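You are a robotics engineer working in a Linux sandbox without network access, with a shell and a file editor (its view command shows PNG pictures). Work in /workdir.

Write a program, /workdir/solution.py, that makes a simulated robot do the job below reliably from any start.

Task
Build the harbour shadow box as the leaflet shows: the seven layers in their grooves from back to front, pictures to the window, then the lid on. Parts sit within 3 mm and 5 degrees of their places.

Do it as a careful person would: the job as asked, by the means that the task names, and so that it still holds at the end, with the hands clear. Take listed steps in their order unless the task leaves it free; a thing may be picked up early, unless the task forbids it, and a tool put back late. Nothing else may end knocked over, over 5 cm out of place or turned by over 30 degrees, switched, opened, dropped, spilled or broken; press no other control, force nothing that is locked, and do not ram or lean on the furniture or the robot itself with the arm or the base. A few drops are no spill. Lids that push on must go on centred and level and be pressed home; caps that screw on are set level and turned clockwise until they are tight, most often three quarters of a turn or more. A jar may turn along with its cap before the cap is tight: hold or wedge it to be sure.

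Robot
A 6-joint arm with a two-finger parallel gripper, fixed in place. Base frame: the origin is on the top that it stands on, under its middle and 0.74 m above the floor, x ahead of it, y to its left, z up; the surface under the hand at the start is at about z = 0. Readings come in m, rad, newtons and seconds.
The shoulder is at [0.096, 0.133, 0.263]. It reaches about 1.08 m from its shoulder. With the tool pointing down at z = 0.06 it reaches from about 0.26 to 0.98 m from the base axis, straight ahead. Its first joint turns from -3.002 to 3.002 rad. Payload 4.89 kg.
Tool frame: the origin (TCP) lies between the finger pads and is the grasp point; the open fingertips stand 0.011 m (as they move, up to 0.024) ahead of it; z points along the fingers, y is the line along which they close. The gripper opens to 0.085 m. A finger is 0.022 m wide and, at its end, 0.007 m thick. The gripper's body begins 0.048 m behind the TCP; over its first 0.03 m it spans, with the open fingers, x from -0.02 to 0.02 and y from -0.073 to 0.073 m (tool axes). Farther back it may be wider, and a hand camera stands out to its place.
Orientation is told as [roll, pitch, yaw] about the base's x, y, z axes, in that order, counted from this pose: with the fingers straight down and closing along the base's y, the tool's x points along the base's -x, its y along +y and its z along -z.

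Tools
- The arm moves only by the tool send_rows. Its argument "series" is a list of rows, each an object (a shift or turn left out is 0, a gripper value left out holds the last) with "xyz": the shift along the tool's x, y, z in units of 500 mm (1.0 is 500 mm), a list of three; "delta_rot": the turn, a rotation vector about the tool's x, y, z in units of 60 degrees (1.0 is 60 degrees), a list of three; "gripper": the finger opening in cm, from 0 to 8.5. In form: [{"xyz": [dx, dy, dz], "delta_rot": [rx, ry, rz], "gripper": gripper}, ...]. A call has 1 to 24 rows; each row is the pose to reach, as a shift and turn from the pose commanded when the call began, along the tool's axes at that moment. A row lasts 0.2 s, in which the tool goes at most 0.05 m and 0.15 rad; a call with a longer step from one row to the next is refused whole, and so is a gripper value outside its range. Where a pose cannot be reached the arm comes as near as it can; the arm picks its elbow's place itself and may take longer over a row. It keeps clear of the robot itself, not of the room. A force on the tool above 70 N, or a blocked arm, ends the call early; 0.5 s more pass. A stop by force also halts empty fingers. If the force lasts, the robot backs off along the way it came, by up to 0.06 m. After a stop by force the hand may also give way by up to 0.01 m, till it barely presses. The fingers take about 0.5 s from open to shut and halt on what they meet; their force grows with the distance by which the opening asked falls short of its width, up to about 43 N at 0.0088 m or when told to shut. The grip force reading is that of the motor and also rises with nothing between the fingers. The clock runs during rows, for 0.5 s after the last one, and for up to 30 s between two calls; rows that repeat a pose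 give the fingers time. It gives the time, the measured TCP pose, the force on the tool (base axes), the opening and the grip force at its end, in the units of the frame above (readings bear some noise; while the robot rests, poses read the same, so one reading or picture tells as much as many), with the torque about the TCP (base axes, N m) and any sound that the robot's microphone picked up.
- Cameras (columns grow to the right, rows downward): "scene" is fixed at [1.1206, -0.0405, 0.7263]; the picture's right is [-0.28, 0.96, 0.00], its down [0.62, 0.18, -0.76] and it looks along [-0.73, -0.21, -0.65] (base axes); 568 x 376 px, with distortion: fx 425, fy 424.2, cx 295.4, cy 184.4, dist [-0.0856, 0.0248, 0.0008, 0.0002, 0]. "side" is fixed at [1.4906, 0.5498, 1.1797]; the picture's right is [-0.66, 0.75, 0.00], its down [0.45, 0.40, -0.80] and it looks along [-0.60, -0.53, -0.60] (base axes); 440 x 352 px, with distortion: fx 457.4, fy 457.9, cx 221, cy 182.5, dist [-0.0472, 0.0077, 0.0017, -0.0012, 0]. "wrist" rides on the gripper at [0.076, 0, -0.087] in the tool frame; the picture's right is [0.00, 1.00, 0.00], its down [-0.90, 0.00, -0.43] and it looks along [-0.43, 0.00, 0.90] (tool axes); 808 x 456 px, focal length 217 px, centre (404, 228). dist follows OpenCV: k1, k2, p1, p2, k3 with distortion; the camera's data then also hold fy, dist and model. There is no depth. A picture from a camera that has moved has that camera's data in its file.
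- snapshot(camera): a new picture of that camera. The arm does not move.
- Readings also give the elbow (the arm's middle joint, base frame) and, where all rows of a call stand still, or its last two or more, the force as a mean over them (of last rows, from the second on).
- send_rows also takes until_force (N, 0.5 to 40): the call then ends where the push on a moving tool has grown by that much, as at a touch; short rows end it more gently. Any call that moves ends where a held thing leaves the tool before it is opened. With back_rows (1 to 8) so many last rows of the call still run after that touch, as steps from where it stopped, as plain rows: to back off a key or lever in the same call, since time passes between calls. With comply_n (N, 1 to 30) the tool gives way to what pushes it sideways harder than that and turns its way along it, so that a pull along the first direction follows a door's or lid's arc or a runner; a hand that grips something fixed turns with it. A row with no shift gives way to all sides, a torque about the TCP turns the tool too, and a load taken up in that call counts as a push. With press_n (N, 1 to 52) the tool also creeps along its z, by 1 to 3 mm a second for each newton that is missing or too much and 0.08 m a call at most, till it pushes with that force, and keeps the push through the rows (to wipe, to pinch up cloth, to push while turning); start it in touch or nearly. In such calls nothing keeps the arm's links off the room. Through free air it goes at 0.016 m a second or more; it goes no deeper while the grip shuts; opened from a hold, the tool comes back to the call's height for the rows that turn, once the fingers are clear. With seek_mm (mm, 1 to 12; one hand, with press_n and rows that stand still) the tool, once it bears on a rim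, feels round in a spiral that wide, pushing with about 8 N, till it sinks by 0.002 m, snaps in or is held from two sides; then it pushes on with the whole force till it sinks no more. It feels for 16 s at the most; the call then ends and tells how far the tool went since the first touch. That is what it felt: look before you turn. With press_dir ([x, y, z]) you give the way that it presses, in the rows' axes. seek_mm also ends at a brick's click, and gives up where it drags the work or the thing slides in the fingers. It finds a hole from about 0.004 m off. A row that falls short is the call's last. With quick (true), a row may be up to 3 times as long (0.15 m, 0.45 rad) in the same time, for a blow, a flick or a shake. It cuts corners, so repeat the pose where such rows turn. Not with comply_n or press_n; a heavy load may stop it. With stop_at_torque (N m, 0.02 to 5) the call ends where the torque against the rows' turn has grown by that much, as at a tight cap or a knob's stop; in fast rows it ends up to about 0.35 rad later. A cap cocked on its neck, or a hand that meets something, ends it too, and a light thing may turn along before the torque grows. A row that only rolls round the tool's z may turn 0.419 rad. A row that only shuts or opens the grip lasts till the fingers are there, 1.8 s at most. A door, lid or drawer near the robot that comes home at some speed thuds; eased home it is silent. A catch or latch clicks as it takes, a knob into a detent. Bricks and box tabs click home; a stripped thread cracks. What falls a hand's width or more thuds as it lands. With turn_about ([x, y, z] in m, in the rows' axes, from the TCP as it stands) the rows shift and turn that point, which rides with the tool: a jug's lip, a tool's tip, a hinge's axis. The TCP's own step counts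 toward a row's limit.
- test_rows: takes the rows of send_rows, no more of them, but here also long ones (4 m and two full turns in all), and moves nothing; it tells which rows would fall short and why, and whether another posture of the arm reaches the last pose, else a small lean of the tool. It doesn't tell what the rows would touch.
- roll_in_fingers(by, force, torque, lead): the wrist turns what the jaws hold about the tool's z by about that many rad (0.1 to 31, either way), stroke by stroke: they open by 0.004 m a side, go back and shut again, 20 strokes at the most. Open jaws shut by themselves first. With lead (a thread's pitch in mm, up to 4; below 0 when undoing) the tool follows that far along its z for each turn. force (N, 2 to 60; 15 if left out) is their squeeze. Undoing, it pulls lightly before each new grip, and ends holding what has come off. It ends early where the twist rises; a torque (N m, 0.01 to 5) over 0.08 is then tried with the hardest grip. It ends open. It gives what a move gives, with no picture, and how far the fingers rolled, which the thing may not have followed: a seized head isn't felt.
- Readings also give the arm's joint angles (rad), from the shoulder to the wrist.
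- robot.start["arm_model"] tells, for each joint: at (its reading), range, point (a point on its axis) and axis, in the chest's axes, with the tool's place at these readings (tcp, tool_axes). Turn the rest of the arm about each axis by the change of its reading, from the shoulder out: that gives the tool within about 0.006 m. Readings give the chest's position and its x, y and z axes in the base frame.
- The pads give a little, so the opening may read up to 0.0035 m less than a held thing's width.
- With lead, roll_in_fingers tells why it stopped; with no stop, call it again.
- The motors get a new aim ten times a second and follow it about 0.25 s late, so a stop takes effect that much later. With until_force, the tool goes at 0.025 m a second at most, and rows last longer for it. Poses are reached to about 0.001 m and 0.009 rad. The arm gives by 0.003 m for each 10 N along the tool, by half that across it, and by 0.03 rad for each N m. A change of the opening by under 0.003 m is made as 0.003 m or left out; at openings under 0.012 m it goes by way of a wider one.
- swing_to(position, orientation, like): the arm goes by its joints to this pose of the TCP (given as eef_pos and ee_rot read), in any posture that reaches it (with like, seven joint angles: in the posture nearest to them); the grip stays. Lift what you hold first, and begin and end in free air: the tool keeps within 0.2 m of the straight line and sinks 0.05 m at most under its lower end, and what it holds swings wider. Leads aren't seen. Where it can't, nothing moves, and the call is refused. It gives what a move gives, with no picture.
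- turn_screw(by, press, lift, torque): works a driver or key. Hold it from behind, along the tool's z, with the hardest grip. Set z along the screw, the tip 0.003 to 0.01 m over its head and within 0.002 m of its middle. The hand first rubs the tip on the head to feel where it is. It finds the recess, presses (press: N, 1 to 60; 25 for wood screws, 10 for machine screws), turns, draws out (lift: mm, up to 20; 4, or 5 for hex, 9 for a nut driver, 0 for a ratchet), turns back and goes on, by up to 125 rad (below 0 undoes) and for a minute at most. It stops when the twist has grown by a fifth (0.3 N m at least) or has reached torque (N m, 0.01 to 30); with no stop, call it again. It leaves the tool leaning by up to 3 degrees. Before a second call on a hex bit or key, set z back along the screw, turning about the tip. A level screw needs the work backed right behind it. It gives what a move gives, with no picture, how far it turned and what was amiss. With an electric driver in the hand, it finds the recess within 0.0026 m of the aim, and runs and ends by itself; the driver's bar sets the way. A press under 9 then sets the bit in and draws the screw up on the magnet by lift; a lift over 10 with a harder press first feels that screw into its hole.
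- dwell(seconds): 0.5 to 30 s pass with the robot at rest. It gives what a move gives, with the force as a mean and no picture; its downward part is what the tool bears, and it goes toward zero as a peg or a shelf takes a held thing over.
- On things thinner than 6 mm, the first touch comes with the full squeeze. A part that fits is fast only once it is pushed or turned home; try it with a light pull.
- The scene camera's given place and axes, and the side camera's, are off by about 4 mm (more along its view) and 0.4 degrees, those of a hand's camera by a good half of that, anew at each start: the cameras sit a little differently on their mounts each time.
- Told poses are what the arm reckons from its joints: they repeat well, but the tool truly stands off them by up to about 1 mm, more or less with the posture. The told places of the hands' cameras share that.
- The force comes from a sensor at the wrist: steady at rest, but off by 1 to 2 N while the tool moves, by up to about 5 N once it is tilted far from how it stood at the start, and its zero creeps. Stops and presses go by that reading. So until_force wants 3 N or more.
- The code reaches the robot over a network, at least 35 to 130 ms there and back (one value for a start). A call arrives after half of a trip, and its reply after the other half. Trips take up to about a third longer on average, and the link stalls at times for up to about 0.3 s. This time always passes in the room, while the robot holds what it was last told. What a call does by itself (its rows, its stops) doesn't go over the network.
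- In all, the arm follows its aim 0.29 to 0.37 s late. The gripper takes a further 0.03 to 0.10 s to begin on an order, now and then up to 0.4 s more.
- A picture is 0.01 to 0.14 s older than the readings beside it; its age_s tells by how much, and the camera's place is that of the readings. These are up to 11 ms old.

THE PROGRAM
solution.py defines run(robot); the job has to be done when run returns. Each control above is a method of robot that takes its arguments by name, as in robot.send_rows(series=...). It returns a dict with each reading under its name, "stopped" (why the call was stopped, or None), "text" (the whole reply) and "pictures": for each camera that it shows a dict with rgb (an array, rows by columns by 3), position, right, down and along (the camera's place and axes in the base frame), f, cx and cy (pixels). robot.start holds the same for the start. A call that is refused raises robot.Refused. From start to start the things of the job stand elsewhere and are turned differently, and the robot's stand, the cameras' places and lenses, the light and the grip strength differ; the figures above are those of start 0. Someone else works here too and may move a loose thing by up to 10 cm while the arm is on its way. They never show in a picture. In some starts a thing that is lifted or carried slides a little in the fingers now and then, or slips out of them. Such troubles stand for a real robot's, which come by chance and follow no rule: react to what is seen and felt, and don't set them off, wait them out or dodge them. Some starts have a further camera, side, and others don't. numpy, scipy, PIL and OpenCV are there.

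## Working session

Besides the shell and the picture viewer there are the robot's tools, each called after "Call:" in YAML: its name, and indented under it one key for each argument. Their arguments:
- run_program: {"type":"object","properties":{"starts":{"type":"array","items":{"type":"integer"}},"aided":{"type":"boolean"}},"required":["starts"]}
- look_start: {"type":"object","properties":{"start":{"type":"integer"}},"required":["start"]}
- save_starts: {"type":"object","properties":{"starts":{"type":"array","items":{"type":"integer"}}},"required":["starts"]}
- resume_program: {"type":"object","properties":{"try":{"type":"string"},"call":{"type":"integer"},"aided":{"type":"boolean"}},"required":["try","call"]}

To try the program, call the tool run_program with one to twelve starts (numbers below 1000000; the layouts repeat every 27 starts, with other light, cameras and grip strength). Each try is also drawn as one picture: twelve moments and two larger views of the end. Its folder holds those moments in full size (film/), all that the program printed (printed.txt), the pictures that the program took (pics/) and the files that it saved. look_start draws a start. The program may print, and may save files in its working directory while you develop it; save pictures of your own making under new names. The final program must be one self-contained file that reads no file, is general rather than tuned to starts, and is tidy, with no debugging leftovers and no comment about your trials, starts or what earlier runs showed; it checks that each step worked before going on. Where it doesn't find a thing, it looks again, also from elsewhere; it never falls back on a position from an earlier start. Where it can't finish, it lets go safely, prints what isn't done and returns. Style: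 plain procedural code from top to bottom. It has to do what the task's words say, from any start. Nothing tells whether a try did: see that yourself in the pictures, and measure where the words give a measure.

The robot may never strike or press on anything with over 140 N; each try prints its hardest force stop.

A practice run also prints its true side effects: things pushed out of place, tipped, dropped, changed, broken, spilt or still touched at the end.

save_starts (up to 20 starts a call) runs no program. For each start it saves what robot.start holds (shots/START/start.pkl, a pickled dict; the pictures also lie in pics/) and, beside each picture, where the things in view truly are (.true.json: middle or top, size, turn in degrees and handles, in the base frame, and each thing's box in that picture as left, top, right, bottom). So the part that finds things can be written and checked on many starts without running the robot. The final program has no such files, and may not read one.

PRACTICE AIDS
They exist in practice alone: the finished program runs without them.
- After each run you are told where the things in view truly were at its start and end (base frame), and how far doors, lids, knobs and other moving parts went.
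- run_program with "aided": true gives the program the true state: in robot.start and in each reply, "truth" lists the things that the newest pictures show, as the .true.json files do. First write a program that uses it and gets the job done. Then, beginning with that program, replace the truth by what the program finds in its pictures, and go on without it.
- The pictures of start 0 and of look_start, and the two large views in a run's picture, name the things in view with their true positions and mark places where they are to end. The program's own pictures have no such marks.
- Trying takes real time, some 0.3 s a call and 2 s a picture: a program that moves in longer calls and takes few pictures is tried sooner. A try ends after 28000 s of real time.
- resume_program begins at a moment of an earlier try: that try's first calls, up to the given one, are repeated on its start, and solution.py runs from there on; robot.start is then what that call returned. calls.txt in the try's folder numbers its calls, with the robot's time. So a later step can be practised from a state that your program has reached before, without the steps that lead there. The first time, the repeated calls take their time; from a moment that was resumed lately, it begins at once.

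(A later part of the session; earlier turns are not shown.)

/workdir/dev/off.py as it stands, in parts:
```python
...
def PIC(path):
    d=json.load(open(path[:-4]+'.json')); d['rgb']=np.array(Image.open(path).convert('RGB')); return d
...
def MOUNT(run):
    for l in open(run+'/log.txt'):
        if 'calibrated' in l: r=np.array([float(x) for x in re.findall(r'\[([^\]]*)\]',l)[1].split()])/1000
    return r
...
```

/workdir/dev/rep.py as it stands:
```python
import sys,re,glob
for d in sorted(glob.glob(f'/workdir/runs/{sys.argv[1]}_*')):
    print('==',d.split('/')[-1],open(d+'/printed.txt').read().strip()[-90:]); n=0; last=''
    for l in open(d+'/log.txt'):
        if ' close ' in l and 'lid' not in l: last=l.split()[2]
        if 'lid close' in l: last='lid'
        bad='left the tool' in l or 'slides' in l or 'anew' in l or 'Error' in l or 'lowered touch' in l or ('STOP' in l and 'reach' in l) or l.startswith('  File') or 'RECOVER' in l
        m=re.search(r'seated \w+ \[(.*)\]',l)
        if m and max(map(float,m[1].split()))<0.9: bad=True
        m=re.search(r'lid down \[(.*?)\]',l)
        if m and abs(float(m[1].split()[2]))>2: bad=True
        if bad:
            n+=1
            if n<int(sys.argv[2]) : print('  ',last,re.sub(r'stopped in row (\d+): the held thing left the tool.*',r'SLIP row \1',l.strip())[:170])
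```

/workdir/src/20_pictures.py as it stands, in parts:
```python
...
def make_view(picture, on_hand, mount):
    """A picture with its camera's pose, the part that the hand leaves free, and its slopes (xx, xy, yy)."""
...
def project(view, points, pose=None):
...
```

Call:
run_program:
  starts: [123,124,125,126,127,128,129,130,131,132]

```text
start 123: the program ran to its end; ended at 152 s after 105 calls; force stops 0; side effects: none; picture: runs/014_start123/film.png
truly, at the start (base frame, m): sun layer middle [0.254, -0.426, 0.066], turned -180.0 degrees; cloud layer middle [0.704, -0.261, 0.066], turned -180.0 degrees; cliff layer middle [0.704, -0.421, 0.066], turned -180.0 degrees; boat layer middle [0.254, -0.301, 0.066], turned -180.0 degrees; whale layer middle [0.704, -0.181, 0.066], turned -180.0 degrees; surf layer middle [0.254, -0.364, 0.066], turned -180.0 degrees; kelp layer middle [0.704, -0.341, 0.066], turned -180.0 degrees; shadow box lid middle [0.254, -0.2, 0.027], turned -180.0 degrees; shadow box case middle [0.479, -0.255, 0.078], turned -180.0 degrees; shadow box project board middle [0.479, -0.295, 0.013], turned -180.0 degrees; shadow box leaflet middle [0.52, -0.567, 0.133], turned 178.0 degrees
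truly, at the end (base frame, m): sun layer middle [0.26, -0.448, 0.033], turned -152.0 degrees; cloud layer middle [0.704, -0.261, 0.066], turned -180.0 degrees; cliff layer middle [0.704, -0.421, 0.066], turned -180.0 degrees; boat layer middle [0.254, -0.301, 0.066], turned -180.0 degrees; whale layer middle [0.704, -0.181, 0.066], turned -180.0 degrees; surf layer middle [0.254, -0.36, 0.066], turned -180.0 degrees; kelp layer middle [0.704, -0.341, 0.066], turned -180.0 degrees; shadow box lid middle [0.254, -0.2, 0.027], turned -180.0 degrees; cotton cloth middle [1.018, -0.247, 0.019], its own corners [[1.13, -0.319, 0.015], [1.094, -0.222, 0.001], [1.086, -0.113, 0.001], [0.912, -0.293, 0.001]], 31% lying open
Stopped: the sun layer was not found. Not done: sun, cloud, cliff, boat, whale, surf, kelp, lid.

start 124: the program ran to its end; ended at 297 s after 192 calls; force stops 0; side effects: none; picture: runs/014_start124/film.png
truly, at the start (base frame, m): sun layer middle [0.205, -0.376, 0.066], turned -180.0 degrees; cloud layer middle [0.655, -0.211, 0.066], turned -180.0 degrees; cliff layer middle [0.655, -0.371, 0.066], turned -180.0 degrees; boat layer middle [0.205, -0.251, 0.066], turned -180.0 degrees; whale layer middle [0.655, -0.131, 0.066], turned 180.0 degrees; surf layer middle [0.205, -0.314, 0.066], turned -180.0 degrees; kelp layer middle [0.655, -0.291, 0.066], turned -180.0 degrees; shadow box lid middle [0.205, -0.15, 0.027], turned -180.0 degrees; shadow box leaflet middle [0.386, -0.515, 0.133], turned -179.0 degrees; shadow box case middle [0.43, -0.205, 0.078], turned -180.0 degrees; shadow box project board middle [0.43, -0.245, 0.013], turned -180.0 degrees
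truly, at the end (base frame, m): sun layer middle [0.431, -0.244, 0.082], turned -180.0 degrees; cloud layer middle [0.43, -0.232, 0.082], turned -180.0 degrees; cliff layer middle [0.43, -0.218, 0.082], turned 180.0 degrees; boat layer middle [0.43, -0.205, 0.082], turned -180.0 degrees; whale layer middle [0.655, -0.07, 0.014], turned 180.0 degrees; surf layer middle [0.205, -0.314, 0.066], turned 180.0 degrees; kelp layer middle [0.655, -0.292, 0.066], turned 180.0 degrees; shadow box lid middle [0.205, -0.15, 0.027], turned 180.0 degrees; cotton cloth middle [0.969, -0.198, 0.019], its own corners [[1.081, -0.27, 0.015], [1.045, -0.173, 0.001], [1.037, -0.064, 0.001], [0.863, -0.244, 0.001]], 31% lying open
Stopped: the whale layer was not found. Not done: whale, surf, kelp, lid.

start 125: the program ran to its end; ended at 349 s after 238 calls; force stops 0; side effects: none; picture: runs/014_start125/film.png
truly, at the start (base frame, m): sun layer middle [0.254, -0.426, 0.066], turned -180.0 degrees; cloud layer middle [0.704, -0.261, 0.066], turned -180.0 degrees; cliff layer middle [0.704, -0.421, 0.066], turned -180.0 degrees; boat layer middle [0.254, -0.301, 0.066], turned -180.0 degrees; whale layer middle [0.704, -0.181, 0.066], turned -180.0 degrees; surf layer middle [0.254, -0.364, 0.066], turned -180.0 degrees; kelp layer middle [0.704, -0.341, 0.066], turned -180.0 degrees; shadow box lid middle [0.254, -0.2, 0.027], turned -180.0 degrees; shadow box case middle [0.479, -0.255, 0.078], turned -180.0 degrees
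truly, at the end (base frame, m): sun layer middle [0.481, -0.294, 0.082], turned 180.0 degrees; cloud layer middle [0.481, -0.281, 0.082], turned -180.0 degrees; cliff layer middle [0.48, -0.268, 0.082], turned -180.0 degrees; boat layer middle [0.48, -0.255, 0.082], turned -180.0 degrees; whale layer middle [0.48, -0.242, 0.082], turned -180.0 degrees; surf layer middle [0.48, -0.229, 0.082], turned -180.0 degrees; kelp layer middle [0.704, -0.405, 0.026], turned -180.0 degrees; shadow box lid middle [0.254, -0.2, 0.027], turned -180.0 degrees; cotton cloth middle [1.018, -0.247, 0.019], its own corners [[1.13, -0.319, 0.015], [1.094, -0.222, 0.001], [1.086, -0.113, 0.001], [0.912, -0.293, 0.001]], 31% lying open
Stopped: the kelp layer was not found. Not done: kelp, lid.

start 126: the program ran to its end; ended at 284 s after 183 calls; force stops 0; side effects: none; picture: runs/014_start126/film.png
truly, at the start (base frame, m): sun layer middle [0.204, -0.376, 0.066], turned -180.0 degrees; cloud layer middle [0.654, -0.211, 0.066], turned -180.0 degrees; cliff layer middle [0.654, -0.371, 0.066], turned -180.0 degrees; boat layer middle [0.204, -0.251, 0.066], turned -180.0 degrees; whale layer middle [0.654, -0.131, 0.066], turned -180.0 degrees; surf layer middle [0.204, -0.314, 0.066], turned -180.0 degrees; kelp layer middle [0.654, -0.291, 0.066], turned -180.0 degrees; shadow box lid middle [0.204, -0.15, 0.027], turned -180.0 degrees; shadow box case middle [0.429, -0.205, 0.078], turned -180.0 degrees; shadow box project board middle [0.429, -0.245, 0.013], turned -180.0 degrees
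truly, at the end (base frame, m): sun layer middle [0.43, -0.243, 0.082], turned -180.0 degrees; cloud layer middle [0.429, -0.231, 0.082], turned 180.0 degrees; cliff layer middle [0.429, -0.218, 0.082], turned -180.0 degrees; boat layer middle [0.429, -0.205, 0.082], turned -180.0 degrees; whale layer middle [0.43, -0.191, 0.082], turned -180.0 degrees; surf layer middle [0.43, -0.179, 0.082], turned 180.0 degrees; kelp layer middle [0.429, -0.166, 0.082], turned -180.0 degrees; shadow box lid middle [0.429, -0.205, 0.159], turned 180.0 degrees; shadow box case middle [0.429, -0.205, 0.078], turned -180.0 degrees; shadow box project board middle [0.429, -0.245, 0.013], turned -180.0 degrees; shadow box leaflet middle [0.436, -0.518, 0.133], turned 179.0 degrees
The shadow box is built.

start 127: the program ran to its end; ended at 216 s after 143 calls; force stops 0; side effects: none; picture: runs/014_start127/film.png
truly, at the start (base frame, m): sun layer middle [0.254, -0.426, 0.066], turned -180.0 degrees; cloud layer middle [0.704, -0.261, 0.066], turned -180.0 degrees; cliff layer middle [0.704, -0.421, 0.066], turned -180.0 degrees; boat layer middle [0.254, -0.301, 0.066], turned -180.0 degrees; whale layer middle [0.704, -0.181, 0.066], turned -180.0 degrees; surf layer middle [0.254, -0.364, 0.066], turned -180.0 degrees; kelp layer middle [0.704, -0.341, 0.066], turned -180.0 degrees; shadow box lid middle [0.254, -0.2, 0.027], turned -180.0 degrees; shadow box leaflet middle [0.477, -0.57, 0.133], turned -180.0 degrees; shadow box case middle [0.479, -0.255, 0.078], turned -180.0 degrees; shadow box project board middle [0.479, -0.295, 0.013], turned -180.0 degrees
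truly, at the end (base frame, m): sun layer middle [0.479, -0.294, 0.082], turned -180.0 degrees; cloud layer middle [0.479, -0.281, 0.082], turned -180.0 degrees; cliff layer middle [0.705, -0.402, 0.026], turned -180.0 degrees; boat layer middle [0.254, -0.301, 0.066], turned -180.0 degrees; whale layer middle [0.704, -0.181, 0.066], turned -180.0 degrees; surf layer middle [0.254, -0.364, 0.066], turned -180.0 degrees; kelp layer middle [0.704, -0.337, 0.066], turned -180.0 degrees; shadow box lid middle [0.254, -0.2, 0.027], turned -180.0 degrees; cotton cloth middle [1.018, -0.247, 0.019], its own corners [[1.13, -0.319, 0.015], [1.094, -0.222, 0.001], [1.086, -0.113, 0.001], [0.912, -0.293, 0.001]], 31% lying open
Stopped: the cliff layer was not found. Not done: cliff, boat, whale, surf, kelp, lid.

start 128: the program ran to its end; ended at 304 s after 195 calls; force stops 0; side effects: none; picture: runs/014_start128/film.png
truly, at the start (base frame, m): sun layer middle [0.254, -0.426, 0.066], turned -180.0 degrees; cloud layer middle [0.704, -0.261, 0.066], turned -180.0 degrees; cliff layer middle [0.704, -0.421, 0.066], turned -180.0 degrees; boat layer middle [0.254, -0.301, 0.066], turned -180.0 degrees; whale layer middle [0.704, -0.181, 0.066], turned -180.0 degrees; surf layer middle [0.254, -0.364, 0.066], turned -180.0 degrees; kelp layer middle [0.704, -0.341, 0.066], turned -180.0 degrees; shadow box lid middle [0.254, -0.2, 0.027], turned -180.0 degrees
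truly, at the end (base frame, m): sun layer middle [0.479, -0.293, 0.082], turned -180.0 degrees; cloud layer middle [0.48, -0.281, 0.082], turned -180.0 degrees; cliff layer middle [0.48, -0.268, 0.082], turned -180.0 degrees; boat layer middle [0.479, -0.254, 0.082], turned 180.0 degrees; whale layer middle [0.479, -0.242, 0.082], turned -180.0 degrees; surf layer middle [0.479, -0.229, 0.082], turned 180.0 degrees; kelp layer middle [0.479, -0.216, 0.082], turned -180.0 degrees; shadow box lid middle [0.48, -0.255, 0.159], turned 180.0 degrees; shadow box case middle [0.479, -0.255, 0.078], turned -180.0 degrees; shadow box project board middle [0.479, -0.295, 0.013], turned -180.0 degrees; shadow box leaflet middle [0.448, -0.572, 0.133], turned -179.0 degrees
The shadow box is built.

start 129: the program ran to its end; ended at 284 s after 182 calls; force stops 0; side effects: none; picture: runs/014_start129/film.png
truly, at the start (base frame, m): sun layer middle [0.254, -0.376, 0.066], turned -180.0 degrees; cloud layer middle [0.704, -0.211, 0.066], turned -180.0 degrees; cliff layer middle [0.704, -0.371, 0.066], turned -180.0 degrees; boat layer middle [0.254, -0.251, 0.066], turned -180.0 degrees; whale layer middle [0.704, -0.131, 0.066], turned -180.0 degrees; surf layer middle [0.254, -0.314, 0.066], turned -180.0 degrees; kelp layer middle [0.704, -0.291, 0.066], turned -180.0 degrees; shadow box lid middle [0.254, -0.15, 0.027], turned -180.0 degrees; shadow box leaflet middle [0.487, -0.516, 0.133], turned -179.0 degrees
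truly, at the end (base frame, m): sun layer middle [0.479, -0.243, 0.082], turned -180.0 degrees; cloud layer middle [0.479, -0.23, 0.082], turned -180.0 degrees; cliff layer middle [0.479, -0.217, 0.082], turned 180.0 degrees; boat layer middle [0.479, -0.205, 0.082], turned -180.0 degrees; whale layer middle [0.48, -0.192, 0.082], turned -180.0 degrees; surf layer middle [0.48, -0.179, 0.082], turned -180.0 degrees; kelp layer middle [0.479, -0.165, 0.082], turned 180.0 degrees; shadow box lid middle [0.479, -0.204, 0.159], turned 180.0 degrees; shadow box case middle [0.479, -0.205, 0.078], turned -180.0 degrees; shadow box project board middle [0.479, -0.245, 0.013], turned -180.0 degrees; shadow box leaflet middle [0.487, -0.516, 0.133], turned -179.0 degrees
The shadow box is built.

start 130: the program ran to its end; ended at 296 s after 199 calls; force stops 0; side effects: none; picture: runs/014_start130/film.png
truly, at the start (base frame, m): sun layer middle [0.254, -0.376, 0.066], turned -180.0 degrees; cloud layer middle [0.704, -0.211, 0.066], turned -180.0 degrees; cliff layer middle [0.704, -0.371, 0.066], turned -180.0 degrees; boat layer middle [0.254, -0.251, 0.066], turned -180.0 degrees; whale layer middle [0.704, -0.131, 0.066], turned -180.0 degrees; surf layer middle [0.254, -0.314, 0.066], turned -180.0 degrees; kelp layer middle [0.704, -0.291, 0.066], turned -180.0 degrees; shadow box lid middle [0.254, -0.15, 0.027], turned -180.0 degrees; shadow box leaflet middle [0.429, -0.511, 0.133], turned 180.0 degrees
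truly, at the end (base frame, m): sun layer middle [0.479, -0.244, 0.082], turned 180.0 degrees; cloud layer middle [0.479, -0.231, 0.082], turned 180.0 degrees; cliff layer middle [0.48, -0.218, 0.082], turned 180.0 degrees; boat layer middle [0.479, -0.205, 0.082], turned 180.0 degrees; whale layer middle [0.479, -0.192, 0.082], turned 180.0 degrees; surf layer middle [0.48, -0.179, 0.082], turned -180.0 degrees; kelp layer middle [0.479, -0.166, 0.082], turned 180.0 degrees; shadow box lid middle [0.479, -0.204, 0.159], turned -180.0 degrees; shadow box case middle [0.479, -0.205, 0.078], turned 180.0 degrees; shadow box project board middle [0.479, -0.245, 0.013], turned -180.0 degrees; shadow box leaflet middle [0.429, -0.511, 0.133], turned 180.0 degrees
The shadow box is built.

start 131: the program ran to its end; ended at 303 s after 211 calls; force stops 0; side effects: none; picture: runs/014_start131/film.png
truly, at the start (base frame, m): sun layer middle [0.255, -0.326, 0.066], turned -180.0 degrees; cloud layer middle [0.705, -0.161, 0.066], turned -180.0 degrees; cliff layer middle [0.705, -0.321, 0.066], turned -180.0 degrees; boat layer middle [0.255, -0.201, 0.066], turned -180.0 degrees; whale layer middle [0.705, -0.081, 0.066], turned 180.0 degrees; surf layer middle [0.255, -0.264, 0.066], turned -180.0 degrees; kelp layer middle [0.705, -0.241, 0.066], turned -180.0 degrees; shadow box lid middle [0.255, -0.1, 0.027], turned -180.0 degrees; shadow box leaflet middle [0.451, -0.47, 0.133], turned -180.0 degrees; shadow box case middle [0.48, -0.155, 0.078], turned -180.0 degrees; shadow box project board middle [0.48, -0.195, 0.013], turned -180.0 degrees
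truly, at the end (base frame, m): sun layer middle [0.48, -0.194, 0.082], turned -180.0 degrees; cloud layer middle [0.479, -0.181, 0.082], turned -180.0 degrees; cliff layer middle [0.48, -0.168, 0.082], turned -180.0 degrees; boat layer middle [0.48, -0.155, 0.082], turned -180.0 degrees; whale layer middle [0.48, -0.142, 0.082], turned 180.0 degrees; surf layer middle [0.479, -0.129, 0.082], turned 180.0 degrees; kelp layer middle [0.705, -0.304, 0.026], turned -180.0 degrees; shadow box lid middle [0.255, -0.1, 0.027], turned 180.0 degrees; cotton cloth middle [1.019, -0.148, 0.019], its own corners [[1.131, -0.22, 0.015], [1.095, -0.123, 0.001], [1.087, -0.014, 0.001], [0.913, -0.194, 0.001]], 31% lying open
Stopped: the kelp layer was not found. Not done: kelp, lid.

start 132: the program ran to its end; ended at 284 s after 183 calls; force stops 0; side effects: none; picture: runs/014_start132/film.png
truly, at the start (base frame, m): sun layer middle [0.254, -0.426, 0.066], turned -180.0 degrees; cloud layer middle [0.704, -0.261, 0.066], turned -180.0 degrees; cliff layer middle [0.704, -0.421, 0.066], turned -180.0 degrees; boat layer middle [0.254, -0.301, 0.066], turned -180.0 degrees; whale layer middle [0.704, -0.181, 0.066], turned -180.0 degrees; surf layer middle [0.254, -0.364, 0.066], turned -180.0 degrees; kelp layer middle [0.704, -0.341, 0.066], turned -180.0 degrees; shadow box lid middle [0.254, -0.2, 0.027], turned -180.0 degrees; shadow box case middle [0.479, -0.255, 0.078], turned -180.0 degrees; shadow box project board middle [0.479, -0.295, 0.013], turned -180.0 degrees; shadow box leaflet middle [0.491, -0.564, 0.133], turned -180.0 degrees
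truly, at the end (base frame, m): sun layer middle [0.479, -0.293, 0.082], turned -180.0 degrees; cloud layer middle [0.48, -0.281, 0.082], turned -180.0 degrees; cliff layer middle [0.48, -0.267, 0.082], turned -180.0 degrees; boat layer middle [0.479, -0.255, 0.082], turned -180.0 degrees; whale layer middle [0.48, -0.242, 0.082], turned -180.0 degrees; surf layer middle [0.48, -0.229, 0.082], turned -180.0 degrees; kelp layer middle [0.479, -0.216, 0.082], turned 180.0 degrees; shadow box lid middle [0.48, -0.255, 0.159], turned 180.0 degrees; shadow box case middle [0.479, -0.255, 0.078], turned -180.0 degrees; shadow box project board middle [0.479, -0.295, 0.013], turned -180.0 degrees; shadow box leaflet middle [0.491, -0.564, 0.133], turned -180.0 degrees
The shadow box is built.
```

```bash
cd /workdir; python3 dev/rep.py 014 9
```

```text
== 014_start123 d: the sun layer was not found. Not done: sun, cloud, cliff, boat, whale, surf, kelp, lid.
   sun [72|45|20] STOP [ 0.2975 -0.399   0.283 ] [-0.002  0.007  0.047] [ 0.1 -1.  -0.7] 0.0 23.7 SLIP row 6
== 014_start124 Stopped: the whale layer was not found. Not done: whale, surf, kelp, lid.
   sun [78|50|23] slides [-0.0072  0.      0.004 ] [-0.0001  0.      0.0019] [-0.0033  0.      0.0069]
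   sun [95|61|26] slides [-0.0019  0.      0.001 ] [-0.0003  0.      0.0043] [-0.0025  0.      0.0066]
   cliff [158|99|36] slides [-0.0002  0.     -0.0054] [-0.0002  0.      0.0009] [-0.0006  0.     -0.0018]
   whale [213|132|43] STOP [ 0.6552 -0.1346  0.2788] [-0.002  0.     0.   ] [-0.3 -0.4 -0.4] 0.0 24.4 SLIP row 4
== 014_start125 Stopped: the kelp layer was not found. Not done: kelp, lid.
   sun [78|50|23] slides [-0.0042  0.      0.0021] [-0.0017  0.      0.006 ] [-0.0005  0.      0.0055]
   sun [94|61|26] slides [-0.0044  0.      0.0028] [-0.0028  0.      0.0064] [-0.0007  0.      0.0052]
   cloud [126|82|32] slides [-0.0026  0.      0.    ] [-0.0026  0.      0.0015] [ 0.0004  0.     -0.0013]
   cliff [158|103|38] slides [-0.0019  0.     -0.0042] [-0.0021  0.      0.0013] [-0.0002  0.     -0.0008]
   boat [190|124|44] slides [-0.002   0.      0.0027] [-0.0005  0.     -0.0013] [-0.0005  0.     -0.0017]
   whale [222|145|50] slides [-0.0015  0.      0.0009] [-0.0008  0.      0.001 ] [0.0001 0.     0.0001]
   kelp [272|178|57] STOP [ 0.7043 -0.343   0.2623] [0.    0.    0.002] [ 0.4 -0.3 -0.5] 0.0 21.3 SLIP row 4
== 014_start126 The shadow box is built.
    [36|23|11] STOP [ 0.2092 -0.0742  0.3305] [-0.004 -0.002 -0.004] [-0.4 -0.5 -0.2] 0.025 0.1 reach
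   sun [78|50|23] slides [-0.0044  0.      0.0019] [0.0004 0.     0.0024] [0.0006 0.     0.0051]
   boat [165|105|37] slides [-0.0001  0.     -0.0175] [ 0.0003  0.     -0.0012] [ 0.0003  0.     -0.0012]
== 014_start127 Stopped: the cliff layer was not found. Not done: cliff, boat, whale, surf, kelp, lid.
   cliff [126|79|28] STOP [ 0.704  -0.4226  0.2712] [0.    0.002 0.002] [-0.5  0.   0.5] 0.0 23.0 SLIP row 4
== 014_start128 The shadow box is built.
   cliff [159|101|40] slides [0.0006 0.     0.0044] [ 0.0001  0.     -0.0003] [-0.0001  0.     -0.0004]
== 014_start129 The shadow box is built.
    [47|31|15] STOP [ 0.821  -0.4186  0.3291] [-0.004 -0.007  0.003] [-0.5 -0.1 -0.6] 0.025 0.0 reach
   sun [80|50|23] slides [-0.0034  0.      0.0014] [-0.0004  0.      0.0026] None
   cliff [140|88|33] slides [ 0.0002  0.     -0.0084] [ 0.0003  0.     -0.0001] [-0.0003  0.     -0.0009]
== 014_start130 The shadow box is built.
   sun [76|50|23] slides [-0.0033  0.      0.0009] [-0.0004  0.      0.0013] None
   cloud [100|65|26] STOP [ 0.7036 -0.2135  0.1484] [ 0.     0.    -0.002] [0.3 1.2 0.4] 0.0 20.9 SLIP row 2
   cloud [119|80|31] slides [0.0002 0.     0.0052] [-0.0002  0.      0.001 ] [ 0.0003  0.     -0.0001]
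   whale [202|135|45] slides [ 0.0016  0.     -0.0014] [ 0.0006  0.     -0.0013] [ 0.0008  0.     -0.0013]
   kelp [260|173|55] slides None [-0.0003  0.     -0.0016] [-0.0007  0.     -0.0016]
== 014_start131 Stopped: the kelp layer was not found. Not done: kelp, lid.
   cloud [98|67|27] slides [ 0.0106  0.     -0.0093] [ 0.0005  0.     -0.0026] [ 0.0001  0.     -0.0028]
   kelp [225|151|46] STOP [ 0.7056 -0.2431  0.2793] [-0.002 -0.002  0.   ] [0.5 0.  0.2] 0.0 18.6 SLIP row 4
== 014_start132 The shadow box is built.
   surf [205|129|40] STOP [ 0.254  -0.3666  0.1479] [0.002 0.002 0.005] [ 0.3 -0.1 -0.3] 0.0 20.4 SLIP row 2
```

```bash
cd /workdir/dev && cat > t12.py <<'E'
from off import *
ims=[]
for s,target in ((123,(.26,-.448)),(124,(.655,-.07)),(125,(.704,-.405)),(127,(.705,-.402)),(131,(.705,-.304))):
    run=f'/workdir/runs/014_start{s}'; m=MOUNT(run)
    n=len(glob.glob(run+'/pics/*.png')); 
    ps=[p for p in sorted(glob.glob(run+'/pics/*wrist.png'))][-27:]
    vs=[make_view(PIC(p),True,m) for p in ps]
    t=np.array([*target,.025])
    vs.sort(key=lambda v:np.linalg.norm(v.pose[0][:2]-t[:2]-[0.01,0.0]))
    for v in (vs[0],vs[4],vs[8]):
        u,w=project(v,t); u=int(np.clip(u,120,688)); w=int(np.clip(w,100,356))
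        ims.append(cv2.resize(v.rgb[w-100:w+100,u-120:u+120,::-1],None,fx=1.6,fy=1.6,interpolation=cv2.INTER_CUBIC))
cv2.imwrite('/workdir/v/a.png',np.hstack([np.vstack(ims[i:i+3]) for i in range(0,15,3)]))
E
python3 t12.py
```

```text
(no output)
```

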